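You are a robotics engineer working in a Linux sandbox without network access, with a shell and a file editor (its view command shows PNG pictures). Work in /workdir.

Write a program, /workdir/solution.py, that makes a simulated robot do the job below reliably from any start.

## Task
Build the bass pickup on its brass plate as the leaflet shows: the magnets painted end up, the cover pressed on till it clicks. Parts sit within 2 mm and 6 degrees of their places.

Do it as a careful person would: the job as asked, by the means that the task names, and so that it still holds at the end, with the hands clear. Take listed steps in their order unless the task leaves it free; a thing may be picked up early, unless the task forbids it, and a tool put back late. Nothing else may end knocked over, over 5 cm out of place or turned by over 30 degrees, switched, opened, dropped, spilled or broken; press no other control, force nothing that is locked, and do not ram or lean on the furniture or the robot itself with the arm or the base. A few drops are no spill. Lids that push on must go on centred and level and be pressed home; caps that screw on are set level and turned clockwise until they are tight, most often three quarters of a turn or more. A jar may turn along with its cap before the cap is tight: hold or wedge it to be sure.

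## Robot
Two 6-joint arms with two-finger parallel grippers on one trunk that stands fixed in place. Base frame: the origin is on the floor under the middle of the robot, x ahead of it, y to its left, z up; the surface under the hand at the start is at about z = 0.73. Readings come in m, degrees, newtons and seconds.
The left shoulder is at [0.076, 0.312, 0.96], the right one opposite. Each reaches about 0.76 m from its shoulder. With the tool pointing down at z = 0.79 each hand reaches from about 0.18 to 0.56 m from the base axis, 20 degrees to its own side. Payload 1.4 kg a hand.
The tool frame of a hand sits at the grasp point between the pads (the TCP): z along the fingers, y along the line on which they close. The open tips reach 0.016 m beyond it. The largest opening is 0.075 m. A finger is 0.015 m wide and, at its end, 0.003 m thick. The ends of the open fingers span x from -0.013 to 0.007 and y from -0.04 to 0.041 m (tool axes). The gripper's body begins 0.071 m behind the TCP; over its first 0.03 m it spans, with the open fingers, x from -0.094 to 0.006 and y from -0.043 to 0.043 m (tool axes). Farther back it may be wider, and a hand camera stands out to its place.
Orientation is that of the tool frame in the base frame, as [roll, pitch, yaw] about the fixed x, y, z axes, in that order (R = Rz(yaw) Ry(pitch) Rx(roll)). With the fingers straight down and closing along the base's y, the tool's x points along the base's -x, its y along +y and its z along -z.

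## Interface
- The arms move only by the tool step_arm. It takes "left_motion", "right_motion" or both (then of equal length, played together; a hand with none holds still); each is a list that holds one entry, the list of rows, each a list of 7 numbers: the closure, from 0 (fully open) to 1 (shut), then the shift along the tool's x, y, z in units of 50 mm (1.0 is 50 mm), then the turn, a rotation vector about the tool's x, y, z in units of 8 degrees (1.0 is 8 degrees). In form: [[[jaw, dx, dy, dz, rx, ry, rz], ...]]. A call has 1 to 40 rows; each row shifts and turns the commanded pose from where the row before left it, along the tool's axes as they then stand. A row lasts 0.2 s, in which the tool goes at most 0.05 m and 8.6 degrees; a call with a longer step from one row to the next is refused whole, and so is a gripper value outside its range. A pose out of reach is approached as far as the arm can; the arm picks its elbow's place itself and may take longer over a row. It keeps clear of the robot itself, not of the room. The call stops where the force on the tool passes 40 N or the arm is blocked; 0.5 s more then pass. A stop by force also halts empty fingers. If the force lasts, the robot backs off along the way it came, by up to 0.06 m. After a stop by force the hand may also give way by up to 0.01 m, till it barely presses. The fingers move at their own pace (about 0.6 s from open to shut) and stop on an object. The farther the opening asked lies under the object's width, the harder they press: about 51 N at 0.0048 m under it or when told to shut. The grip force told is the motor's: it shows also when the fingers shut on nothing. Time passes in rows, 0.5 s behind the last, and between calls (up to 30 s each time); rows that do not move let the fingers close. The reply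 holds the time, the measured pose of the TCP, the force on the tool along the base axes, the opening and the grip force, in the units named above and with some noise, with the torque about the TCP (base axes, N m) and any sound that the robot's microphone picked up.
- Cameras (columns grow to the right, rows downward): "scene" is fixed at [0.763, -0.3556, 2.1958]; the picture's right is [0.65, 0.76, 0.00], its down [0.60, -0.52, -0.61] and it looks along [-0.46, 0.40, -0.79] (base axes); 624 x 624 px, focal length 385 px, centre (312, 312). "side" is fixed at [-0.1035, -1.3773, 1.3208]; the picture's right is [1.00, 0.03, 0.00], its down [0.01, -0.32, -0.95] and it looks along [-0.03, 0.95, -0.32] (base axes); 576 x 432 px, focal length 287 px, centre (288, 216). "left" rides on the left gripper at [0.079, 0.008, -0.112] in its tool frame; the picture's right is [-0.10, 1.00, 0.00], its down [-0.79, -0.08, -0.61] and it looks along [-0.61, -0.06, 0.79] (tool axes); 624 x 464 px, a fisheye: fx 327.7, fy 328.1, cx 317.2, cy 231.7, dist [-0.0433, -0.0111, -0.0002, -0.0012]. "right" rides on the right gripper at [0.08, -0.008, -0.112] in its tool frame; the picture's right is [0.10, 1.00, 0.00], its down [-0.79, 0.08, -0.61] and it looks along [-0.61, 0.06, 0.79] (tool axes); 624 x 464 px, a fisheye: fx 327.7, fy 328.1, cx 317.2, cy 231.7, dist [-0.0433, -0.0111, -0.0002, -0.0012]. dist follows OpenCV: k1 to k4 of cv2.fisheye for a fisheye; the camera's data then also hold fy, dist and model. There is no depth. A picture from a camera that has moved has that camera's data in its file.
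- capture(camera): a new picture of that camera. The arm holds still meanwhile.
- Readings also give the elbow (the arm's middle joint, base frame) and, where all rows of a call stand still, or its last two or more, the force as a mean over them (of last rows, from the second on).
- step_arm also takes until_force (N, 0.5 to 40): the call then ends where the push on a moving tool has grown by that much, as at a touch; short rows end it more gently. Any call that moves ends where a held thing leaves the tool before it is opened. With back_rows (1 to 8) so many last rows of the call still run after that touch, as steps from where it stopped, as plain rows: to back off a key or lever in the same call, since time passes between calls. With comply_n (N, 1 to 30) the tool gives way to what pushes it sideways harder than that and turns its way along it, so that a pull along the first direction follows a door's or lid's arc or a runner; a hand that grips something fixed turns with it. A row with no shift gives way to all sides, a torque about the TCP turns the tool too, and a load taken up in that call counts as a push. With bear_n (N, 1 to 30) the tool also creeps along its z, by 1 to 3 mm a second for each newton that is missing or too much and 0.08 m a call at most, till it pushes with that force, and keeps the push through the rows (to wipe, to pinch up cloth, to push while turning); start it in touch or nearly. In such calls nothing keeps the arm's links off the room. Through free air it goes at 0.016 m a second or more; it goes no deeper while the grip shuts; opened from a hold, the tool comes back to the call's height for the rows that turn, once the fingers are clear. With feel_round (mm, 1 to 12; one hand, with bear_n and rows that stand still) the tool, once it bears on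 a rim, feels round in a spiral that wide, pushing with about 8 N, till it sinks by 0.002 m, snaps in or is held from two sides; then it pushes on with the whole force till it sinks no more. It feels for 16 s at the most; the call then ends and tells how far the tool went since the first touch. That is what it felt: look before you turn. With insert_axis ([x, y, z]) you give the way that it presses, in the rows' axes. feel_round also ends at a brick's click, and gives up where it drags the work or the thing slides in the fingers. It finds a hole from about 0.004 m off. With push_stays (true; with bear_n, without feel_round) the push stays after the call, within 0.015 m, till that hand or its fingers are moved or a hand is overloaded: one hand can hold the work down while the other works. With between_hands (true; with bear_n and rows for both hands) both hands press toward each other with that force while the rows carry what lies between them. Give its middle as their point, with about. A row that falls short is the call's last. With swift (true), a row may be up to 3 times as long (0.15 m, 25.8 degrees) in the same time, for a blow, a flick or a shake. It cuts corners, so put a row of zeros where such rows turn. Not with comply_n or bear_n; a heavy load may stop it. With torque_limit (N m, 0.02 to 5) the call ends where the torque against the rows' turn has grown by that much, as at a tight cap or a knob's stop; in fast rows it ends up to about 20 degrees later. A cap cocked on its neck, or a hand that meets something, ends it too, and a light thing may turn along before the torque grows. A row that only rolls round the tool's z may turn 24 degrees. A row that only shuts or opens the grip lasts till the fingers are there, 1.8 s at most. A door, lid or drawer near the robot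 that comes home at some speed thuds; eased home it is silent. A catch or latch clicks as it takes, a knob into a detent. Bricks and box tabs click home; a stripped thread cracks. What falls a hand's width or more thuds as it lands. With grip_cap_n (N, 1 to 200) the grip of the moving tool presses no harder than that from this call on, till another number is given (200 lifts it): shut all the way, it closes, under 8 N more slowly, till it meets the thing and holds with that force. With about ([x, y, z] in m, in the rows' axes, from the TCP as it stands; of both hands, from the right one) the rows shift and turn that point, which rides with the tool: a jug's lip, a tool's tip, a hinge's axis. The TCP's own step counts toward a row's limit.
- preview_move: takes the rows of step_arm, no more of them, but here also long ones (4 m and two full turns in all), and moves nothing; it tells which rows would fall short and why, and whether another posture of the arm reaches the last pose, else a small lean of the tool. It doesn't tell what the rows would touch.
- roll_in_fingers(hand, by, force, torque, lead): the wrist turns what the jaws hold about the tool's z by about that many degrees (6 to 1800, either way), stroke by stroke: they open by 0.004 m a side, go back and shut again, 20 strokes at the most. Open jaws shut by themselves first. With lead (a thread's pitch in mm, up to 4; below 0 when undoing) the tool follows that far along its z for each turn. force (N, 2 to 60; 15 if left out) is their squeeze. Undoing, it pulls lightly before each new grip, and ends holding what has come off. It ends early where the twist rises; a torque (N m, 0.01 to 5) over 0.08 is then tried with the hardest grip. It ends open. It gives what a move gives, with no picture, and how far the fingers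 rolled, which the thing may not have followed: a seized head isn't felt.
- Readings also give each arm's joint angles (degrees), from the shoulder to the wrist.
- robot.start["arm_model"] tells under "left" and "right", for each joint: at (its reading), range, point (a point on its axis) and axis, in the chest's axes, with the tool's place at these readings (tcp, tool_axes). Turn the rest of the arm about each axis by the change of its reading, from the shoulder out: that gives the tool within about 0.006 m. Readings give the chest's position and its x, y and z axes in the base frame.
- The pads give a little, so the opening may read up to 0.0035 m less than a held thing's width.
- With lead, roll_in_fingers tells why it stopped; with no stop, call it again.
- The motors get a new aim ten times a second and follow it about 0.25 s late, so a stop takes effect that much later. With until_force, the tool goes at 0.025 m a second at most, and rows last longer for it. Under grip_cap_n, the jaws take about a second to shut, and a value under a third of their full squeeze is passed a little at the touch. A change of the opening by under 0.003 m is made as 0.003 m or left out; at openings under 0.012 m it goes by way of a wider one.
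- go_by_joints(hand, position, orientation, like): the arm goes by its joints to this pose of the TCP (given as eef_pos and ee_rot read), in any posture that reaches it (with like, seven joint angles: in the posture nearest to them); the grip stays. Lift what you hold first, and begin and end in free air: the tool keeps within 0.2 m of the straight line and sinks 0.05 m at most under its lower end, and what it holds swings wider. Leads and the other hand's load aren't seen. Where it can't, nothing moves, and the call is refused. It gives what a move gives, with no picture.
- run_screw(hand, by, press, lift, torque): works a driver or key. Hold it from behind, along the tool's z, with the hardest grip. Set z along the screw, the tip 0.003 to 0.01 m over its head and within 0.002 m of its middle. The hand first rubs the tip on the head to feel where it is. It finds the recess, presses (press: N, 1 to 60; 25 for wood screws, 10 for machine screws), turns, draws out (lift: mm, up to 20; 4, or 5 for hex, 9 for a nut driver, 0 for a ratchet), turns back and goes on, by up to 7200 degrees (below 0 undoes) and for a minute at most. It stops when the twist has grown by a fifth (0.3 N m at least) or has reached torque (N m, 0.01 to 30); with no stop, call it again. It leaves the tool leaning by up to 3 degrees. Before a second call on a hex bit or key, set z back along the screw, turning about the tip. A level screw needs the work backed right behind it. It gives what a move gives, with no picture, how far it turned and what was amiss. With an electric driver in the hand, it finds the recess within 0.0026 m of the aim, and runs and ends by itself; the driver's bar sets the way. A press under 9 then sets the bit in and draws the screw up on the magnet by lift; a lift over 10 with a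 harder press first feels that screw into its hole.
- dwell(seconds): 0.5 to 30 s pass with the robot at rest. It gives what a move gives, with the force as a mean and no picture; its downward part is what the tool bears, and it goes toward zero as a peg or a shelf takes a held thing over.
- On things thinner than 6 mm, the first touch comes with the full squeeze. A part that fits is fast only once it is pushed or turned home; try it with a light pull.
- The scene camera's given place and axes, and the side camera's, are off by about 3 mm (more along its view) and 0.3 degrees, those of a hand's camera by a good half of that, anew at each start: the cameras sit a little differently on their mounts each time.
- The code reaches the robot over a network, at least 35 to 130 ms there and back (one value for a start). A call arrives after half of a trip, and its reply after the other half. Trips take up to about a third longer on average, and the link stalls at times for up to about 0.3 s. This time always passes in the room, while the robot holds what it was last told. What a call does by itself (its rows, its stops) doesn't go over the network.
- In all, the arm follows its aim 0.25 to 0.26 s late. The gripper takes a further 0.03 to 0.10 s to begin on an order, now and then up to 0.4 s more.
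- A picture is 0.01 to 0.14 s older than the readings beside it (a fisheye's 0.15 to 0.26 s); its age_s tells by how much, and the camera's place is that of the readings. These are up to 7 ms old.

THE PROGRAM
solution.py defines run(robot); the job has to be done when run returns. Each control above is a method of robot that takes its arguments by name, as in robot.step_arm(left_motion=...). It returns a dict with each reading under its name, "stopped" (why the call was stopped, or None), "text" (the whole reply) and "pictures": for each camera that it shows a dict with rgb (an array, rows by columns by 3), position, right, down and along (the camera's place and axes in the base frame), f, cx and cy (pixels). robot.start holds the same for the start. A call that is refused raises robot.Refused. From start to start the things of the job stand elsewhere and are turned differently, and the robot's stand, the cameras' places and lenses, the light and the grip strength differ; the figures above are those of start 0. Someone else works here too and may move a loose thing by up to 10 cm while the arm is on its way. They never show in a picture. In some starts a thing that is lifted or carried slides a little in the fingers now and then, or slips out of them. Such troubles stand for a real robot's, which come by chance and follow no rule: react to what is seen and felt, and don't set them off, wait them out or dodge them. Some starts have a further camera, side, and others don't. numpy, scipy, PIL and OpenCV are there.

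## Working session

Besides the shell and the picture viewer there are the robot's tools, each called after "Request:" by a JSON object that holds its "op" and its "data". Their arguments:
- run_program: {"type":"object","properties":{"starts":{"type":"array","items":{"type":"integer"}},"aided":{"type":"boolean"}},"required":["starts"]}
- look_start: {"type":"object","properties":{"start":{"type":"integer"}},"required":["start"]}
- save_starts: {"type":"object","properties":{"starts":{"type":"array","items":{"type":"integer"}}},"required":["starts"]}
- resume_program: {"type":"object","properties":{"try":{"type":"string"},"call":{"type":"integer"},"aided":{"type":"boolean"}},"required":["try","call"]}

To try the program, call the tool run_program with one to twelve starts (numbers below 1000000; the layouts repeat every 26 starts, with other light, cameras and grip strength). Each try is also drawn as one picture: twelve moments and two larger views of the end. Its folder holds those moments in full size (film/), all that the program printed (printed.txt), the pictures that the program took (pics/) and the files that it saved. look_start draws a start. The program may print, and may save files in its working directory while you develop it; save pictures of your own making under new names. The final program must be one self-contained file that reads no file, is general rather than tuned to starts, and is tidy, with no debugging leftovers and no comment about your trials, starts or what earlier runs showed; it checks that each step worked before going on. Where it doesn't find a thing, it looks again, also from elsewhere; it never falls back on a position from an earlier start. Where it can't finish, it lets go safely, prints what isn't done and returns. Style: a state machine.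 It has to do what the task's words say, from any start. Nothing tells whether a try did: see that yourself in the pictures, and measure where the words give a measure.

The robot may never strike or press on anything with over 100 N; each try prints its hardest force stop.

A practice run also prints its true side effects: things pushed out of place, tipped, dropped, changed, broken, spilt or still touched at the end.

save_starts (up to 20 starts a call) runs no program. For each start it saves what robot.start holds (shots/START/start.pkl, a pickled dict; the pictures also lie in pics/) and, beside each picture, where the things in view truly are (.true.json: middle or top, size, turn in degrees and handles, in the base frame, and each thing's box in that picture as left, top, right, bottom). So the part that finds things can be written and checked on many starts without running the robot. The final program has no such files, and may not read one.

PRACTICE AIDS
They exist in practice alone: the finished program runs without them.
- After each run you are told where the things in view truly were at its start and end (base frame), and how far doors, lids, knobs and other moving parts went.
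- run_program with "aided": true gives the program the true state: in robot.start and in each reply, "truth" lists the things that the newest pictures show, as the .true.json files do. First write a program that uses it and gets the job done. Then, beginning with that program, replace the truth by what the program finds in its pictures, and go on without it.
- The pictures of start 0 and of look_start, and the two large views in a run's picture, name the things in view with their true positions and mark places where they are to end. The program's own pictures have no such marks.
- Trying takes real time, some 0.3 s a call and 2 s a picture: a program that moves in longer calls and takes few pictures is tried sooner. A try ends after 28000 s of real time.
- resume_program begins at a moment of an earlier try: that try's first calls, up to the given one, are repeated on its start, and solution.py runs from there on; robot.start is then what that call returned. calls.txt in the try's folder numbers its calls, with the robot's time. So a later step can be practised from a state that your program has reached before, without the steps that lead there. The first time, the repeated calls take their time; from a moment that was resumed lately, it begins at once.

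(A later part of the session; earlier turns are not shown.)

```bash
cd /workdir && cat src/b_vision.py
```

```text
# Edge models. A row is: point (3), direction (3), colour weights (3), drop, weight.
# The thing lies left of the direction, and is higher than its surroundings in the
# weighted colour (all weights zero: any contrast). Where a side face shows, the
# outline lies lower by the drop.
GREY = np.array([0.4, 0.45, 0.15])
REDNESS = np.array([1.0, 0.0, 0.0])
PALENESS = np.array([0.0, 0.3, 0.7])
WOODINESS = np.array([1.3, -1.3, 0.0])
WALNUT = np.array([0.0, -1.2, 0.9])
PAINTS = {"red": np.array([0.8, -1.3, 0.0]), "blue": np.array([-1.0, 0.0, 1.1])}
ANY = np.zeros(3)


def line(a, b, colour, count, drop=0.0, weight=1.0):
    a, b = np.asarray(a, float), np.asarray(b, float)
    points = a + np.outer((np.arange(count) + 0.5) / count, b - a)
    return np.hstack([points, np.tile(np.r_[(b - a) / norm(b - a), colour, drop, weight], (count, 1))])


def rectangle(xs, ys, z, colour, counts, margin=1.5, drop=0.0, weight=1.0, without=None):
    (x0, x1), (y0, y1), m = sorted(xs), sorted(ys), margin
    sides = {"-y": ((x0 + m, y0), (x1 - m, y0)), "+x": ((x1, y0 + m), (x1, y1 - m)),
             "+y": ((x1 - m, y1), (x0 + m, y1)), "-x": ((x0, y1 - m), (x0, y0 + m))}
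    return np.vstack([line((*a, z), (*b, z), colour, counts[name[1] == "x"], drop, weight)
                      for name, (a, b) in sides.items() if name != without])


def circle(x, y, z, radius, colour, count, drop=0.0, weight=1.0):
    angles = (np.arange(count) + 0.5) * 2 * np.pi / count
    c, s, zero = np.cos(angles), np.sin(angles), np.zeros(count)
    return np.hstack([np.c_[x + radius * c, y + radius * s, z + zero, -s, c, zero],
                      np.tile(np.r_[colour, drop, weight], (count, 1))])


def centred(half):
    return (-half[0], half[0]), (-half[1], half[1])


BOARD_OUTLINE = rectangle(*centred(BOARD_HALF), -4.0, WOODINESS, (24, 50), 4)
BOARD_EDGES = np.vstack(
    [rectangle(*centred(BOARD_HALF), -0.9, REDNESS, (30, 70), 4, weight=0.6),
     rectangle((-90.1, -76.05), (-65.05, 65.05), 0.0, PALENESS, (4, 30)),
     rectangle(RACK_X, RACK_Y, RACK_TOP, WALNUT, (20, 30), 3, drop=RACK_TOP, weight=0.7)]
    + [rectangle((26 * s, 33.4 * s), (-32.65, 32.65), 1.9, -REDNESS, (3, 24), drop=1.9, without=side)
       for s, side in ((1, "-x"), (-1, "+x"))]
    + [rectangle((-15.25, 15.25), (55 * s, 62.45 * s), 1.9, -REDNESS, (14, 3), drop=1.9, without=side)
       for s, side in ((1, "-y"), (-1, "+y"))])

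# A part's frame has its origin in the middle of its top face and y along its length.
PART_EDGES = {
    "plate": np.vstack([rectangle(*centred(PLATE_HALF), 0, REDNESS, (14, 30), 10)]
                       + [circle(0, y, 0, 1.4, -REDNESS, 10) for y in (-50.5, 50.5)]),
    "coil": np.vstack([rectangle(*centred((10.5, 43.0)), 0, PALENESS, (6, 24), 5, drop=0.6, weight=0.5)]
                      + [circle(0, y, 0, 5.0, -GREY, 18) for y in HOLE_YS]
                      + [circle(0, y, 0, 1.7, -GREY, 10) for y in (-PIN_Y, PIN_Y)]),
    "cover": np.vstack([rectangle(*centred((24.5, 45.65)), 0, -GREY, (16, 30), 5, drop=16.0)]
                       + [circle(x, y, 0, 5.3, ANY, 14, weight=0.8) for x in (-ROW_X, ROW_X) for y in HOLE_YS]),
    **{colour: circle(0, 0, 0, MAGNET_RADIUS, paint, 28, drop=PAINT_LENGTH) for colour, paint in PAINTS.items()}}


def finger_edges(opening):
    chain = np.vstack([FINGER_FRONT[::-1], FINGER_END[:1], FINGER_BACK])
    one, other = both_fingers(chain, opening)
    counts = (12, 10, 10, 2, 4, 8, 8, 8)
    return np.vstack([line(one[i], one[i + 1], -GREY, n) for i, n in enumerate(counts)]
                     + [line(other[i + 1], other[i], -GREY, n) for i, n in enumerate(counts)])


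class Fit:
    """A model's pose, how many of its edge points show, and how many of them the picture bears out."""

    def __init__(self, pose, shown, met):
        self.pose, self.shown, self.met = pose, shown, met
        self.share = met / max(shown, 1)


class View:
    """A picture from a hand camera. pose is the camera's pose in the frame that the models are given in."""

    def __init__(self, picture, pose):
        self.rgb = cv2.GaussianBlur(picture["rgb"].astype(np.float32), (0, 0), 0.7)
        self.focal = np.array([picture["f"], picture["fy"]])
        self.centre = np.array([picture["cx"], picture["cy"]]) - 0.5
        self.distortion = picture["dist"]
        self.pose = pose
        self.located = False
        height, width = self.rgb.shape[:2]
        self.blind = np.ones((height, width), np.uint8)
        cv2.circle(self.blind, (width // 2, height // 2), int(self.focal[0]), 0, -1)
        cv2.rectangle(self.blind, (0, 0), (width - 1, height - 1), 1, 7)

    def pixels(self, points):
        local = (points - self.pose[:3, 3]) @ self.pose[:3, :3]
        off_axis = np.hypot(local[..., 0], local[..., 1]) + 1e-9
        angle = np.minimum(np.arctan2(off_axis, local[..., 2]), 1.4)
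        k, a2 = self.distortion, angle * angle
        bent = angle * (1 + a2 * (k[0] + a2 * (k[1] + a2 * (k[2] + a2 * k[3]))))
        return local[..., :2] * (bent / off_axis)[..., None] * self.focal + self.centre

    def cover_up(self, mask, points, margin):
        """Marks in the mask what the hull of these points hides."""
        between = np.vstack([points + t * (points[:, None] - points) for t in (0.25, 0.5, 1.0)]).reshape(-1, 3)
        hull = cv2.convexHull(np.round(self.pixels(between)).astype(np.int32))
        cv2.fillConvexPoly(mask, hull, 1)
        cv2.polylines(mask, [hull], True, 1, 2 * margin)

    def hide_gripper(self, tool, opening):
        tip = np.vstack([FINGER_FRONT[:3], FINGER_END, FINGER_BACK[:3]])
        root = np.vstack([FINGER_FRONT[2:], FINGER_BACK[2:], FINGER_ROOT])
        body = box_corners((-94, 3), (-48, 48), (-70, -112))
        for points in (*both_fingers(tip, opening), *both_fingers(root, opening), body):
            self.cover_up(self.blind, place(tool, points), 2)

    @staticmethod
    def is_clear(mask, pixels):
        columns = np.clip(np.round(pixels[..., 0]).astype(int), 0, mask.shape[1] - 1)
        rows = np.clip(np.round(pixels[..., 1]).astype(int), 0, mask.shape[0] - 1)
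        return mask[rows, columns] == 0

    def colours(self, pixels):
        pixels = pixels.astype(np.float32)
        return cv2.remap(self.rgb, pixels[..., 0], pixels[..., 1], cv2.INTER_CUBIC)

    def plan(self, xs, ys, z, mask=None):
        """The picture laid on a level plane: colours and visibility, indexed by x and then y."""
        grid = np.stack(np.meshgrid(xs, ys, [z], indexing="ij"), -1)[:, :, 0]
        pixels = self.pixels(grid)
        return np.maximum(self.colours(pixels), 1), self.is_clear(self.blind if mask is None else mask, pixels)

    def find_edges(self, pose, edges, reach, mask):
        """Seeks each edge point across its edge, up to reach pixels away."""
        eye = place(inv(pose), self.pose[:3, 3])
        local = edges[:, :3].copy()
        facing = (eye[0] - local[:, 0]) * edges[:, 4] - (eye[1] - local[:, 1]) * edges[:, 3] > 0
        local[:, 2] -= facing * edges[:, 9]
        points = place(pose, local)
        pixels = self.pixels(points)
        along = self.pixels(points + 0.1 * edges[:, 3:6] @ pose[:3, :3].T) - pixels
        normals = np.c_[-along[:, 1], along[:, 0]] / (norm(along, axis=1)[:, None] + 1e-9)
        step = 0.5 if reach < 9 else 1.0
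        offsets = np.arange(-reach - 3 * step, reach + 3.1 * step, step)
        profile = self.colours(pixels[:, None] + offsets[:, None] * normals[:, None])
        change = profile[:, :-2] - profile[:, 2:]
        slope = np.where(edges[:, 6:9].any(1)[:, None], np.einsum("nsc,nc->ns", change, edges[:, 6:9]),
                         np.abs(change @ GREY))
        offsets = offsets[1:-1]
        peak = (slope[:, 1:-1] >= slope[:, :-2]) & (slope[:, 1:-1] > slope[:, 2:])
        merit = np.where(peak, slope[:, 1:-1], 0) * np.exp(-0.5 * (offsets[1:-1] / reach) ** 2)
        rows, best = np.arange(len(edges)), merit.argmax(1) + 1
        before, top, after = slope[rows, best - 1], slope[rows, best], slope[rows, best + 1]
        offset = offsets[best] + step / 2 * np.clip((before - after) / np.minimum(before - 2 * top + after, -1e-6), -1, 1)
        found = pixels + normals * offset[:, None]
        shown = self.is_clear(mask, pixels)
        usable = shown & self.is_clear(mask, found) & (merit.max(1) > 2.0)
        return local, found, normals, usable * np.clip(top / 10, 0, 1) * edges[:, 10], shown

    def fit(self, pose, edges, reaches, spread, mask=None, pivot=None):
        """Moves a model onto the picture's edges.

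        spread tells how far the given pose may be off: along and about the axes of the
        frame pivot (by default the model's own). The fit also allows for bright areas
        spreading into dark ones by a fraction of a pixel.
        """
        mask = self.blind if mask is None else mask
        pivot = pose if pivot is None else pivot
        within = inv(pivot) @ pose
        stiffness = np.diag(1 / np.r_[spread, 0.25] ** 2)
        bright = np.sign(edges[:, 6:9].sum(1)) * (np.abs(edges[:, 6:9].sum(1)) > 0.7)
        change = np.zeros(7)
        for reach in reaches:
            local, found, normals, weights, shown = self.find_edges(pose, edges, reach, mask)
            for scale in (reach / 2, reach / 4, reach / 6, reach / 6):
                points = place(pose, local)
                pixels = self.pixels(points)
                misses = ((pixels - found) * normals).sum(1) + bright * change[6]
                slopes = np.stack([((self.pixels(points + 0.01 * axis) - pixels) * normals).sum(1)
                                   for axis in np.eye(3)], 1) / 0.01
                arms = points - place(pivot, change[:3])
                jacobian = np.c_[slopes @ pivot[:3, :3], np.radians(np.cross(arms, slopes)) @ pivot[:3, :3], bright]
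                trust = weights ** 2 / (1 + (misses / max(scale, 0.4)) ** 2) ** 2 / max(reach / 4, 0.5) ** 2
                change -= np.linalg.solve((jacobian.T * trust) @ jacobian + stiffness,
                                          (jacobian.T * trust) @ misses + stiffness @ change)
                pose = pivot @ frame(change[:3], from_rotvec(change[3:6])) @ within
        return Fit(pose, int(shown.sum()), int(((weights > 0) & (np.abs(misses) < 0.7)).sum()))
```

```bash
cd /workdir && cat src/c_search.py src/d_arm.py
```

```text
def find_board(view):
    """Seeks the wooden board on the green table, in a view whose pose is given in the base frame."""
    step = 5.0
    xs, ys = np.arange(200, 850, step), np.arange(-600, 600, step)
    colours, seen = view.plan(xs, ys, BOARD_TOP_IN_BASE)
    wood = (colours[..., 0] - colours[..., 1]) / (colours[..., 0] + colours[..., 1])
    wood = (np.clip(wood - 0.04, -0.07, 0.07) * seen).astype(np.float32)
    offsets = np.stack(np.meshgrid(*[np.arange(-270, 271, step)] * 2, indexing="ij"), -1)
    guesses = []
    for yaw in range(-24, 25, 6):
        outside = (np.abs(offsets @ turn(Z, yaw)[:2, :2]) - BOARD_HALF).max(-1)
        match = cv2.filter2D(wood, -1, np.select([outside < 0, outside < 35], [1, -1.5]).astype(np.float32),
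                             borderType=cv2.BORDER_CONSTANT)
        i, j = np.unravel_index(match.argmax(), match.shape)
        guesses.append((match[i, j], xs[i], ys[j], yaw))
    _, x, y, yaw = max(guesses)
    for shift in ((0, 0), (0, 25), (0, -25), (20, 0), (-20, 0)):
        pose = flat(x + shift[0], y + shift[1], BOARD_TOP_IN_BASE, yaw)
        pose = view.fit(pose, BOARD_OUTLINE, (40, 30, 20, 12, 8), (20, 20, 20, 6, 6, 6), pivot=view.pose).pose
        fit = view.fit(pose, BOARD_EDGES, (6, 4, 3, 2), (10, 10, 10, 3, 3, 3))
        if fit.share > 0.75 and fit.met > 200:
            return fit
    return None


def likely_places(view, kind, mask):
    """Where the picture, seen from above, has a coil's dark holes or a cover's dark body."""
    step = 2.0
    xs, ys = np.arange(-260, 240, step), np.arange(-380, 380, step)
    colours, seen = view.plan(xs, ys, 10.0, mask)
    seen = seen.astype(np.float32)
    light = colours @ GREY
    light = ((light / np.median(light[seen > 0]) / 2 if kind == "coil" else np.log(light)) * seen).astype(np.float32)
    offsets = np.stack(np.meshgrid(*[np.arange(-64, 65, step)] * 2, indexing="ij"), -1)
    best, best_yaw = np.zeros(seen.shape), np.zeros(seen.shape)
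    for yaw in range(-90, 90, 6):
        local = offsets @ turn(Z, yaw)[:2, :2]
        outside = (np.abs(local) - np.array(SIZES[kind][:2]) / 2).max(-1)
        if kind == "coil":
            from_hole = np.min([norm(local - (0, y), axis=-1) for y in HOLE_YS], 0)
            bright, dark = (outside < -1) & (from_hole > 6), from_hole < 4
        else:
            bright, dark = (outside > 4) & (outside < 14), outside < 0
        contrast = 0
        for sign, area in ((1, bright), (-1, dark)):
            kernel = (area / area.sum()).astype(np.float32)
            share = cv2.filter2D(seen, -1, kernel, borderType=cv2.BORDER_CONSTANT)
            mean = cv2.filter2D(light, -1, kernel, borderType=cv2.BORDER_CONSTANT) / np.maximum(share, 0.1)
            contrast = contrast + np.where(share > 0.6, sign * mean, -9)
        best_yaw[contrast > best] = yaw
        best = np.maximum(best, contrast)
    peaks = np.argwhere((best > 0.15) & (best == cv2.dilate(best, np.ones((21, 21)))))
    return [flat(xs[i], ys[j], 10.0, best_yaw[i, j]) for i, j in sorted(peaks, key=lambda p: -best[tuple(p)])[:4]]


def fit_roughly_known(view, kind, guess, mask):
    """Fits a coil or cover that may lie on the board or the table, or lean on the board's edge."""
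    eye, edges, half = view.pose[:3, 3], PART_EDGES[kind], SIZES[kind][2] / 2
    seen_at = half if kind == "cover" else 2 * half
    height = seen_at + TABLE * np.clip((np.abs(guess[:2, 3]) - BOARD_HALF).max() / 25, 0, 1)
    point = eye + (guess[:3, 3] - eye) * (eye[2] - height) / (eye[2] - guess[2, 3])
    wide = float(np.clip(2000 / norm(point - eye), 5, 14))
    fits = []
    for lean in (0, 25, -25) if kind == "coil" else (0, 12, -12):
        pose = frame(point, turn(Z, yaw_of(guess)) @ turn(Y, lean)) @ frame((0, 0, 2 * half - seen_at))
        if kind == "cover":
            pose = view.fit(pose, edges[edges[:, 9] > 0], (wide, wide, 4), (8, 8, 0.3, 0.5, 0.5, 8), mask).pose
        pose = view.fit(pose, edges, (wide, 4), (5, 5, 0.04 * wide, 2, 2, 5), mask).pose
        fits.append(view.fit(pose, edges, (3, 2, 2), (3, 3, 0.04 * wide, 3, 3, 3), mask))
    return max(fits, key=lambda fit: fit.met - 0.1 * tilt_of(fit.pose))


def painted(colours):
    """Which of these colours are those of the magnets' paints."""
    red, green, blue = np.moveaxis(colours, -1, 0)
    return {"red": (red - green > 45) & (green - blue < 0.22 * (red - green)) & (red > 1.3 * green),
            "blue": (blue - red > 8) & (blue - green > 8)}


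def leaflet_foot(view, mask):
    """The x of the leaflet's lower edge, or None where it doesn't show."""
    xs = np.arange(BOARD_HALF[0] + 15, 380, 2.0)
    colours, seen = view.plan(xs, np.arange(-160, 160, 4.0), TABLE, mask)
    paper = cv2.erode((seen & (colours[..., 0] > colours[..., 1])).astype(np.uint8), np.ones((31, 11)))
    feet = xs[paper.argmax(0)[paper.any(0)]] - 30
    return np.percentile(feet, 15) if len(feet) > 12 else None


def rows_between(start, end, pace):
    change = difference(end, start)
    count = int(max(norm(change[:3]) / pace, norm(change[3:]) / 7.5)) + 1
    return [displaced(start, change * (i + 1) / count) for i in range(count)]


def gap_to_leaflet(points, foot):
    return foot + (points[:, 2] - TABLE) * np.tan(np.radians(LEAFLET_LEAN)) - points[:, 0]


class Kinematics:
    """The arm's six turning joints, from the model in the start readings."""

    JOINTS = [0, 1, 3, 4, 5, 6]

    def __init__(self, start, side):
        model = start["arm_model"][side]
        chest = frame(np.array(start["chest position"]) * 1000, np.array(start["chest axes"]).T)
        self.rest = np.array(model["at"])[self.JOINTS]
        self.low, self.high = np.array(model["range"])[self.JOINTS].T
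        self.points = place(chest, np.array(model["point"])[self.JOINTS] * 1000)
        axes = np.array(model["axis"])[self.JOINTS] @ chest[:3, :3].T
        self.axes = axes / norm(axes, axis=1)[:, None]
        self.tool = chest @ frame(np.array(model["tcp"]) * 1000, from_rotvec(to_rotvec(np.array(model["tool_axes"]).T)))

    def forward(self, joints):
        """The tool's pose, and how it shifts and turns for a degree of each joint."""
        rotation, shift = np.eye(3), np.zeros(3)
        points, axes = np.empty((6, 3)), np.empty((6, 3))
        for i in range(6):
            points[i], axes[i] = rotation @ self.points[i] + shift, rotation @ self.axes[i]
            rotation = rotation @ turn(self.axes[i], joints[i] - self.rest[i])
            shift = points[i] - rotation @ self.points[i]
        pose = frame(shift, rotation) @ self.tool
        return pose, np.vstack([np.radians(np.cross(axes, pose[:3, 3] - points)).T, axes.T])

    def solve(self, pose, joints=None):
        """The joints that come nearest to a pose, and by how much they miss it."""
        if joints is None:
            outward, way = pose[:2, 3] - self.points[0, :2], np.sign(self.axes[0, 2])
            bearing = np.degrees(np.arctan2(outward[1], outward[0]))
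            roll = np.clip(wrapped(bearing - yaw_of(pose)), -110, 110)
            joints = np.array([way * bearing, 50, 70, 50, 90, way * roll])
        scale = np.array([1, 1, 1, 3.5, 3.5, 3.5])
        for _ in range(20):
            reached, jacobian = self.forward(joints)
            miss, jacobian = difference(pose, reached) * scale, jacobian * scale[:, None]
            if norm(miss) < 0.05:
                break
            step = jacobian.T @ np.linalg.solve(jacobian @ jacobian.T + 0.003 * np.eye(6), miss)
            joints = np.clip(joints + step * min(1, 25 / np.abs(step).max()), self.low, self.high)
        return joints, norm(miss)

    def slack(self, joints):
        """Degrees left to the nearest joint limit; the straight elbow counts as nearer."""
        return min((joints - self.low).min(), (self.high - joints).min(), (joints[2] - 22) / 2)


class ReadingError:
    """Learns from pictures how far the tool truly is from its reading (a Gaussian process over postures)."""

    def __init__(self, kinematics):
        self.kinematics = kinematics
        self.postures, self.traits, self.errors = [], [], []
        self.covariance = np.zeros((0, 0))
        self.weights = np.zeros(0)

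    def traits_of(self, joints):
        pose, jacobian = self.kinematics.forward(joints)
        shifts, turns, zero = jacobian[:3], jacobian[3:], np.zeros((3, 6))
        frames = np.hstack([np.eye(3), pose[:3, :3]])
        return np.block([[1.5 * shifts, 1.0 * shifts, zero, frames * (20, 20, 8, 6, 6, 6), zero],
                         [1.5 * turns, zero, 2.0 * turns, zero, frames * (0.5, 0.5, 4, 1, 1, 1)]])

    def kinship(self, joints, traits):
        gaps = ((np.array(self.postures) - joints) ** 2).sum(1)
        local = np.exp(-gaps / (2 * 60 ** 2)) + 0.05 * np.exp(-gaps / (2 * 12 ** 2))
        return traits @ np.vstack(self.traits).T + np.kron(local, np.diag([9, 9, 9, 0.3, 0.3, 0.3]))

    def learn(self, joints, error, doubt):
        traits = self.traits_of(joints)
        self.postures.append(joints)
        self.traits.append(traits)
        self.errors.append(error)
        rows = self.kinship(joints, traits)
        rows[:, -6:] += np.diag(np.array([1, 1, 1, 0.3, 0.3, 0.3]) * doubt) ** 2
        self.covariance = np.vstack([np.hstack([self.covariance, rows[:, :-6].T]), rows])
        if len(self.errors) > 70:
            del self.postures[0], self.traits[0], self.errors[0]
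            self.covariance = self.covariance[6:, 6:]
        self.weights = np.linalg.solve(self.covariance, np.concatenate(self.errors))

    def at(self, joints):
        return self.kinship(joints, self.traits_of(joints)) @ self.weights if self.errors else np.zeros(6)


class Arm:
    """Moves one hand. reading and aim are poses as the robot reads them; all others are true poses in the world."""

    def __init__(self, robot, side):
        self.robot, self.side = robot, side
        self.outward = 1 if side == "left" else -1
        self.kinematics = Kinematics(robot.start, side)
        self.error = ReadingError(self.kinematics)
        self.world = np.eye(4)
        self.last_miss = np.zeros(6)
        self.last_fit = (np.zeros(6), 1.0)
        self.load, self.load_in_hand = None, None
        self.take_readings(robot.start)
        self.aim = self.reading
        self.closure = 0.0
        self.mount = inv(self.reading) @ self.camera_pose(robot.start["pictures"][side])

    @staticmethod
    def camera_pose(picture):
        axes = np.array([picture["right"], picture["down"], picture["along"]]).T
        return frame(np.array(picture["position"]) * 1000, from_rotvec(to_rotvec(axes)))

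    def take_readings(self, reply):
        self.reading = frame(np.array(reply[self.side + "_eef_pos"]) * 1000,
                             Rotation.from_euler("xyz", reply[self.side + "_ee_rot"], degrees=True).as_matrix())
        self.joints = np.array(reply[self.side + "_joint angles"])[Kinematics.JOINTS]
        self.opening = reply[self.side + "_opening"] * 1000
        self.force = np.array(reply[self.side + "_force"])
        self.text = reply["text"]

    @property
    def pose(self):
        return inv(self.world) @ displaced(self.reading, self.error.at(self.joints) + self.last_miss)

    def saw_itself_at(self, pose, doubt):
        error = difference(self.world @ pose, self.reading)
        self.error.learn(self.joints, error, doubt)
        self.last_miss = error - self.error.at(self.joints)

    def reading_for(self, pose):
        """What the robot will read when the tool truly is at this pose."""
        true, joints = self.world @ pose, self.joints
        near = norm(true[:3, 3] - self.reading[:3, 3]) < 60 and norm(difference(true, self.reading)[3:]) < 25
        for _ in range(2):
            joints = self.kinematics.solve(displaced(true, -self.error.at(joints)), joints if near else None)[0]
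        return displaced(true, -self.error.at(joints) - self.last_miss * near)

    def slack(self, pose, heights=(0,)):
        """The least slack of the joints at these heights above a pose; 0 where it is out of reach."""
        true = self.world @ pose
        joints, miss = self.kinematics.solve(true)
        reading, least = displaced(true, -self.error.at(joints)), np.inf
        for height in heights:
            if miss < 60:
                joints, miss = self.kinematics.solve(raised(reading, height), joints)
            if miss > 0.5:
                return 0.0
            least = min(least, self.kinematics.slack(joints) + height / 15)
        return least

    def play(self, aims, **options):
        """Runs through these commanded poses, a row each."""
        for first in range(0, len(aims), 40):
            rows, commanded = [], self.aim
            for aim in aims[first:first + 40]:
                step = inv(commanded) @ aim
                row = np.round(np.r_[step[:3, 3] / 50, to_rotvec(step[:3, :3]) / 8], 3)
                commanded = commanded @ frame(row[:3] * 50, from_rotvec(row[3:] * 8))
                rows.append([float(self.closure)] + row.tolist())
            reply = self.robot.step_arm(**{self.side + "_motion": [rows]}, **options)
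            self.take_readings(reply)
            halted = reply["stopped"] or "out of reach" in reply["text"]
            self.aim = self.reading if halted else commanded
            if halted:
                raise Setback(reply["stopped"] or "a pose was out of reach")

    def swing_to(self, aim, leaflet=np.inf):
        """Goes the way that the joints would, without dipping between the two ends or nearing the leaflet."""
        lead = difference(self.aim, self.reading)
        if norm(lead[:3]) > 12 or norm(lead[3:]) > 3.5:
            self.aim = self.reading
        points = np.vstack([HAND_CORNERS, *both_fingers(PAD_END, self.opening)])
        if self.load:
            points = np.vstack([points, place(self.load_in_hand, self.load.outline)])
        start, end = self.kinematics.solve(self.aim, self.joints)[0], self.kinematics.solve(aim)[0]
        count = int(max(norm(aim[:3, 3] - self.aim[:3, 3]) / 30, np.abs(end - start).max() / 6)) + 2
        shares = np.linspace(0, 1, count + 1)
        poses, lows, gaps = [], [], []
        for joints in start + np.outer(shares, end - start):
            poses.append(self.kinematics.forward(joints)[0])
            true = place(inv(self.world) @ displaced(poses[-1], self.error.at(joints)), points)
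            lows.append(true[:, 2].min())
            gaps.append(min(gap_to_leaflet(true, leaflet).min(), 30))
        lifts = lows[0] + shares * (lows[-1] - lows[0]) - lows
        retreats = np.maximum(gaps[0] + shares * (gaps[-1] - gaps[0]) - gaps, 0)
        aims = [self.aim]
        for pose, lift, retreat in zip(poses[1:-1], lifts[1:-1], retreats[1:-1]):
            aims += rows_between(aims[-1], frame((-retreat, 0, lift)) @ pose, 40)
        self.play(aims[1:] + rows_between(aims[-1], aim, 40))

    def go(self, *poses, pace=8.0):
        """Moves through poses by as much as they are away. Friction or a touch may keep the tool short of them."""
        aims = [self.aim]
        for pose in poses:
            aims += rows_between(aims[-1], displaced(self.aim, difference(self.reading_for(pose), self.reading)), pace)
        self.play(aims[1:])

    def settle(self, pose, across, height, angle, point=GRIP_POINT, tries=4):
        """Nudges the sticky joints until this point of the tool is where the pose has it."""
        pivot = frame(point)
        target = self.reading_for(pose) @ pivot
        for _ in range(tries):
            miss = difference(target, self.reading @ pivot)
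            aim = displaced(self.aim @ pivot, 0.7 * miss) @ inv(pivot)
            there = norm(miss[:2]) < across and abs(miss[2]) < height and norm(miss[3:]) < angle
            if there or norm(aim[:3, 3] - self.reading[:3, 3]) > 14:
                return
            self.play(rows_between(self.aim, aim, 8))

    def bear_down(self, touch, force):
        """Commands the soft joints so far beyond the aim touch that the tool presses straight down."""
        joints = self.kinematics.solve(touch, self.joints)[0]
        torques = np.degrees(self.kinematics.forward(joints)[1][:3]).T @ (-Z * force) / 1000
        aim = self.kinematics.forward(joints + np.degrees(torques / JOINT_STIFFNESS))[0]
        self.play(rows_between(self.aim, aim, 8) + [aim] * 2)

    def set_opening(self, opening, **options):
        self.closure = round(1 - opening / FULL_OPENING, 3)
        self.play([self.aim], **options)

    def picture(self):
        self.take_readings(self.robot.dwell(seconds=0.5))
        return self.robot.capture(camera=self.side)["pictures"][self.side]

    def calibrate_camera(self):
        """Finds from the fingers' outlines how the camera sits on the hand."""
        view = View(self.picture(), self.mount)
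        fit = view.fit(np.eye(4), finger_edges(self.opening), (8, 5, 3, 2, 2), (3, 3, 3, 0.02, 0.02, 0.02))
        if fit.share > 0.6:
            self.mount = inv(fit.pose) @ self.mount
        return fit.share > 0.6
```

```bash
cd /workdir && cat src/e_bench.py src/f_plan.py
```

```text
class Part:
    """A coil, magnet, cover or the plate. seat is the place in the pickup that it has taken."""

    def __init__(self, kind, pose):
        self.kind, self.pose = kind, pose
        self.size = np.array(SIZES[kind])
        self.seat = None
        self.seen_from = np.inf
        heights = (0, -self.size[2])
        if kind in MAGNETS:
            self.outline = np.vstack([circle(0, 0, z, self.size[0] / 2, ANY, 8)[:, :3] for z in heights])
        else:
            self.outline = box_corners(*centred(self.size[:2] / 2), heights)

    @property
    def middle(self):
        return place(self.pose, (0, 0, -self.size[2] / 2))

    def gap_to(self, points):
        local = place(inv(self.pose), points) + (0, 0, self.size[2] / 2)
        if self.kind in MAGNETS:
            local = np.c_[norm(local[:, :2], axis=1), np.zeros(len(local)), local[:, 2]]
        return gap_to_box(local, self.size / 2)


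def gap_to_box(points, half):
    beyond = np.abs(points) - half
    return norm(np.maximum(beyond, 0), axis=1) + np.minimum(beyond.max(1), 0)


class Seat:
    """A place in the pickup, given on the plate."""

    def __init__(self, kind, x, y):
        self.kind = kind
        self.on_plate = frame((x, y, SIZES[kind][2]))


SEATS = ([Seat("coil", x, 0) for x in (ROW_X, -ROW_X)]
         + [Seat(colour, x, y * side) for colour, y in (("red", HOLE_YS[2]), ("blue", HOLE_YS[3]))
            for x in (ROW_X, -ROW_X) for side in (-1, 1)]
         + [Seat("cover", 0, 0)])
WANTED = {kind: sum(seat.kind == kind for seat in SEATS) for kind in ("coil", "cover", *MAGNETS)}
FIXTURES = [((0, 0, TABLE - 50), (2000, 2000, 50)), ((0, 0, TABLE / 2), (*BOARD_HALF, -TABLE / 2)),
            ((0, np.mean(RACK_Y), 0), (RACK_X[1], np.ptp(RACK_Y) / 2, RACK_TOP)), ((0, 0, 0), (33.4, 62.5, 1.9))]
NEARBY = [(0, 0, 0)] + sorted(itertools.product(range(-28, 29, 7), range(-28, 29, 7), [0]), key=norm)[:61]


class Bench:
    """What is known of the things on the bench, kept up to date from the hand cameras."""

    def __init__(self):
        self.plate = Part("plate", frame((0, 0, PLATE_TOP)))
        self.parts = []
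        self.leaflet = np.inf

    def count(self, kind):
        return sum(part.kind == kind for part in self.parts)

    def taker_of(self, seat):
        return next((part for part in self.parts if part.seat is seat), None)

    def pose_of(self, seat):
        """Where a part belongs; a magnet goes by the coil that takes it."""
        pose = self.plate.pose @ seat.on_plate
        if seat.kind in MAGNETS:
            holes = np.vstack([place(part.pose, [(0, y, 0) for y in HOLE_YS])
                               for part in self.parts if part.kind == "coil"])
            pose[:2, 3] = holes[norm(holes - pose[:3, 3], axis=1).argmin(), :2]
        return pose

    def gap_to(self, points, but=None):
        """How near these points come to anything."""
        gaps = [gap_to_leaflet(points, self.leaflet).min() - 10]
        gaps += [gap_to_box(points - middle, half).min() for middle, half in FIXTURES]
        gaps += [part.gap_to(points).min() for part in (self.plate, *self.parts) if part is not but]
        return min(gaps)

    def mask(self, view, target=None):
        """Hides the gripper and the parts; with a target, only the parts that may be in front of it."""
        mask, eye = view.blind.copy(), view.pose[:3, 3]
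        for part in self.parts:
            if target is None or part is not target and (
                    norm(part.middle - eye) < norm(target.middle - eye) or part.pose[2, 3] > target.pose[2, 3] + 1):
                view.cover_up(mask, place(part.pose, part.outline), 2)
        return mask

    def look(self, arm):
        """Takes a picture and brings the hand's pose and the parts' poses up to date."""
        view = View(arm.picture(), arm.pose @ arm.mount)
        view.hide_gripper(arm.pose, arm.opening)
        view.located = self.locate(arm, view)
        for part in sorted(self.parts, key=lambda part: part is not arm.load):
            if part is arm.load:
                self.follow_load(arm, view)
            elif view.located:
                self.follow(view, part)
        if view.located:
            self.follow(view, self.plate)
        return view

    def locate(self, arm, view):
        """Finds from the board's edges where the camera is, trying nearby places if the expected one doesn't fit."""
        guess, best = view.pose, None
        for shift in NEARBY:
            fit = self.fit_board(arm, view, frame(shift) @ guess, (8, 5, 3) if best else (4, 3), (5, 5, 5, 1, 1, 1))
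            fit.merit = (fit.met + 8) / (fit.shown + 16) - norm(fit.pose[:3, 3] - guess[:3, 3]) / 600
            if best is None or fit.merit > best.merit:
                best = fit
            if best.met > 0.95 * best.shown + 2 or best is fit and not any(shift) and best.share > 0.92:
                break
        best = self.fit_board(arm, view, best.pose, (3, 2), (2, 2, 2, 1, 1, 1))
        located = best.share > 0.83 and best.met >= 25
        view.pose = best.pose if located else guess
        if located:
            arm.saw_itself_at(view.pose @ inv(arm.mount), 0.4 + 60 / best.met)
        return located

    def fit_board(self, arm, view, camera, reaches, spread):
        """A fit whose pose is the camera's, starting from this one."""
        view.pose, tool = camera, camera @ inv(arm.mount)
        if arm.load:
            arm.load.pose = tool @ arm.load_in_hand
        fit = view.fit(np.eye(4), BOARD_EDGES, reaches, spread, self.mask(view), frame(tool[:3, 3]))
        fit.pose = inv(fit.pose) @ camera
        return fit

    def follow(self, view, part):
        """Refits a part that lies in view, and forgets one that is no longer there."""
        edges, mask = PART_EDGES[part.kind], self.mask(view, part)
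        distance = norm(part.middle - view.pose[:3, 3])
        if view.is_clear(mask, view.pixels(place(part.pose, edges[:, :3]))).mean() < 0.3:
            return
        if part.kind in MAGNETS:
            return
        level = part is self.plate or part.seat is not None
        spread = np.array((1, 1, 0.05, 0.05, 0.05, 1) if level else (3, 3, 2, 3, 3, 3))
        if distance > 230:
            spread = spread * (1, 1, 0.1, 0.3, 0.3, 1)
        fit = view.fit(part.pose, edges, (4, 3, 2), spread, mask)
        if fit.share < 0.85 and not level:
            fit = max(fit, view.fit(part.pose, edges, (14, 10, 6, 4, 3, 2), spread, mask),
                      fit_roughly_known(view, part.kind, part.pose, mask), key=lambda fit: fit.met)
        if fit.share > 0.7:
            if distance < max(230, part.seen_from) or norm(fit.pose[:3, 3] - part.pose[:3, 3]) > 6:
                part.pose, part.seen_from = fit.pose, distance
        elif not level and fit.shown > 0.7 * len(edges) and distance < 230:
            self.parts.remove(part)

    def follow_load(self, arm, view):
        """Refits the part in the hand, where it may have slid."""
        part, edges, mask = arm.load, PART_EDGES[arm.load.kind], view.blind
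        guess, spread = arm.pose @ arm.load_in_hand, np.array((1.5, 0.3, 2, 1, 3, 1))
        if part.kind in MAGNETS:
            across_pads = place(arm.load_in_hand, edges[:, :3])[:, 1] - arm.load_in_hand[1, 3]
            edges, mask, spread = edges[np.abs(across_pads) < 3.2], 0 * mask, np.array((0.3, 0.1, 2, 0.01, 0.01, 0.01))
        pivot = arm.pose @ frame(GRIP_POINT)
        fit = view.fit(guess, edges, (4, 3, 2), spread, mask, pivot)
        if fit.share < 0.85:
            fit = max(fit, view.fit(guess, edges, (14, 10, 6, 4, 3, 2), 2 * spread, mask, pivot), key=lambda fit: fit.met)
        view.load_seen = fit.share > 0.7
        part.pose = fit.pose if view.load_seen else guess
        arm.load_in_hand = inv(arm.pose) @ part.pose

    @staticmethod
    def paint_at(view, pose, mask):
        """The paint on a magnet's top face at this pose: "red", "blue", None or "hidden"."""
        pixels = view.pixels(place(pose, np.vstack([circle(0, 0, -1, radius, ANY, 8)[:, :3] for radius in (1.5, 3)])))
        if view.is_clear(mask, pixels).mean() < 0.9:
            return "hidden"
        return next((colour for colour, has in painted(view.colours(pixels[None])).items() if has.mean() > 0.5), None)

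    def search(self, view):
        """Adds the parts that are missing from the list and show in this view."""
        for kind in ("cover", "coil"):
            if self.count(kind) == WANTED[kind]:
                continue
            mask = self.mask(view)
            view.cover_up(mask, box_corners(RACK_X, RACK_Y, (0, RACK_TOP)), 1)
            for guess in likely_places(view, kind, mask):
                fit = fit_roughly_known(view, kind, guess, mask)
                sure = fit.share > {"cover": 0.72, "coil": 0.85}[kind] and fit.shown > 0.8 * len(PART_EDGES[kind])
                apart = all(part.gap_to(fit.pose[None, :3, 3])[0] > 3 for part in self.parts)
                if sure and apart and self.count(kind) < WANTED[kind]:
                    self.parts.append(Part(kind, fit.pose))
        for (x, y), colour in itertools.product(RACK_SLOTS, MAGNETS):
            pose = frame((x, y, SIZES[colour][2]))
            if self.count(colour) < WANTED[colour] and self.paint_at(view, pose, self.mask(view)) == colour:
                self.parts.append(Part(colour, pose))

    def missing(self):
        return [kind for kind, number in WANTED.items() if self.count(kind) < number]


def finger_points():
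    """Points all over a finger, close together near its end."""
    points = []
    for z in (16, 13, 10, 6, 2, -3, -10, -19, -27, -35):
        front, thickness = (np.interp(-z, -FINGER_FRONT[:, 2], FINGER_FRONT[:, i]) for i in (0, 1))
        back = np.interp(-z, -FINGER_BACK[:, 2], FINGER_BACK[:, 0])
        points += itertools.product(np.linspace(back, front, int(min((front - back) / 4, 7)) + 2), (0, thickness), [z])
    return np.array(points)


FINGER_POINTS = finger_points()
FINGER_TIP = np.vstack([FINGER_END, FINGER_BACK[:1]])


def hand_points(tool, opening):
    return place(tool, np.vstack([*both_fingers(FINGER_POINTS, opening), HAND_CORNERS]))


def grip_at(yaw, pitch, depth, offset=0.0):
    """The tool's pose on a part's top face, with the fingers' lowest points this far below it."""
    axes = hand_axes(yaw, pitch)
    position = -axes @ (1.0 + 0.05 * pitch, 0, 16)
    position[2] = -depth - (FINGER_TIP @ axes.T)[:, 2].min()
    return frame(position + (0, offset, 0), axes)


class Move:
    """How a part gets from where it lies to its goal.

    The hand takes it at pick, and holds it at hold (both in the part's frame), opened to
    these widths before and after. goal is a seat or a pose, and spin turns the part there.
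    """

    def __init__(self, arm, part, depth, pick, opening, hold, goal, spin, release):
        self.arm, self.part, self.depth, self.pick, self.opening = arm, part, depth, pick, opening
        self.hold, self.goal, self.spin, self.release = hold, goal, spin, release


class Planner:
    """Chooses hands and postures that are in reach, clear of other things and give the camera a good view."""

    def __init__(self, arms, bench):
        self.arms, self.bench = arms, bench

    @staticmethod
    def strain(arm, tool):
        slack = arm.slack(tool)
        return np.inf if slack < 1.5 else 60 / slack

    def room(self, tool, part, widths):
        """The widest of these openings with which the hand stays clear, and a cost for being near things."""
        for extra in widths:
            gap = self.bench.gap_to(hand_points(tool, part.size[0] + extra), but=part)
            if gap > 1.0:
                return part.size[0] + extra, 8 / gap + 30 / extra
        return None, np.inf

    def viewpoint(self, point, arms=None):
        """A hand and a pose from which its camera looks down on a point."""
        options = []
        for arm, pitch, yaw in itertools.product(arms or self.arms, (-20, 0, 20), range(-120, 121, 40)):
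            axes = hand_axes(yaw, pitch)
            tool = frame(point - axes @ (0, 0, 100), axes)
            if self.bench.gap_to(hand_points(tool, FULL_OPENING)) > 30:
                options.append((pitch + self.strain(arm, tool), len(options), arm, tool))
        best = min(options, default=(np.inf,))
        return best[2:] if best[0] < np.inf else (None, None)

    def press(self, cover):
        """A hand and a pose with its shut fingertips on the middle of the cover."""
        options = []
        for arm, pitch, yaw in itertools.product(self.arms, (-16, 0, 10, 20, 28, 36), range(-120, 121, 30)):
            tool = cover.pose @ grip_at(yaw, pitch, 0)
            if self.bench.gap_to(hand_points(tool, 0), but=cover) > 1:
                options.append((abs(pitch) / 3 + self.strain(arm, tool), len(options), arm, tool))
        return min(options)[2:]

    def picks(self, arm, part, pitch, depth, offset):
        """The best way to take a part with this grip: cost, pick, opening and hold."""
        if part.kind in MAGNETS:
            turns, rolls = range(-180, 180, 20), (0,)
        else:
            turns, rolls = (-90, 90), (0, -6, 6, -12, 12, -18, 18)
        best = (np.inf,)
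        for roll, yaw in itertools.product(rolls, turns):
            if abs(roll) < best[0]:
                hold = grip_at(yaw, pitch, depth, offset * np.sign(yaw))
                pick = frame((0, 0, -depth / 2), turn(Y, roll)) @ frame((0, 0, depth / 2)) @ hold
                cost = abs(roll) + self.strain(arm, part.pose @ pick)
                if cost < best[0]:
                    opening, crowding = self.room(part.pose @ pick, part, (14, 9, 6, 4))
                    best = min(best, (cost + crowding, pick, opening, hold), key=lambda option: option[0])
        return best

    def places(self, arm, part, hold, goal):
        """The best way to bring a part that is held so to its goal: cost, spin and release."""
        pose = self.bench.pose_of(goal) if isinstance(goal, Seat) else goal
        best = (np.inf,)
        for spin in range(-180, 180, 20 if part.kind in MAGNETS else 180):
            tool = pose @ flat(0, 0, 0, spin) @ hold
            cost = self.strain(arm, tool) + abs(spin) / 60 * (part.kind in MAGNETS)
            if cost < best[0]:
                release, crowding = self.room(raised(tool, self.drop(part, goal)), part, (6, 4))
                best = min(best, (cost + crowding, spin, release), key=lambda option: option[0])
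        return best

    def drop(self, part, goal):
        """How far above its goal a part has to be let go, because the fingers would land on a coil."""
        if not isinstance(goal, Seat) or part.kind == "cover":
            return 0.0
        if part.kind == "coil":
            return self.depth(part, goal) + 1.2 if any(other.seat for other in self.bench.parts) else 0.0
        return self.depth(part, goal) + 1.5 + SIZES["coil"][2] - part.size[2]

    def depth(self, part, goal):
        if part.kind == "coil" and isinstance(goal, Seat) and any(other.seat for other in self.bench.parts):
            return 3.2
        return 9.0

    def plan(self, part, goal, arms=None, pitches=(-24, -16, -8, 0, 10, 20, 28, 36, 42)):
        """The best move of a part to its goal, or None."""
        offsets = (0,) if part.kind in MAGNETS else (0, -8, 8, -16, 16)
        grips = sorted(((pitch + 24) * 0.6 + abs(offset), pitch, offset) for pitch in pitches for offset in offsets)
        least, best = np.inf, None
        for (awkwardness, pitch, offset), arm in itertools.product(grips, arms or self.arms):
            if awkwardness + 10 > least:
                break
            depth = self.depth(part, goal)
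            cost, *_ = self.places(arm, part, grip_at(90, pitch, depth, offset), goal)
            if awkwardness + cost + 5 > least or cost == np.inf:
                continue
            picking = self.picks(arm, part, pitch, depth, offset)
            if awkwardness + cost + picking[0] < least:
                placing = self.places(arm, part, picking[3], goal)
                if placing[0] < np.inf:
                    least = awkwardness + cost + picking[0]
                    best = Move(arm, part, depth, *picking[1:], goal, *placing[1:])
        return best
```

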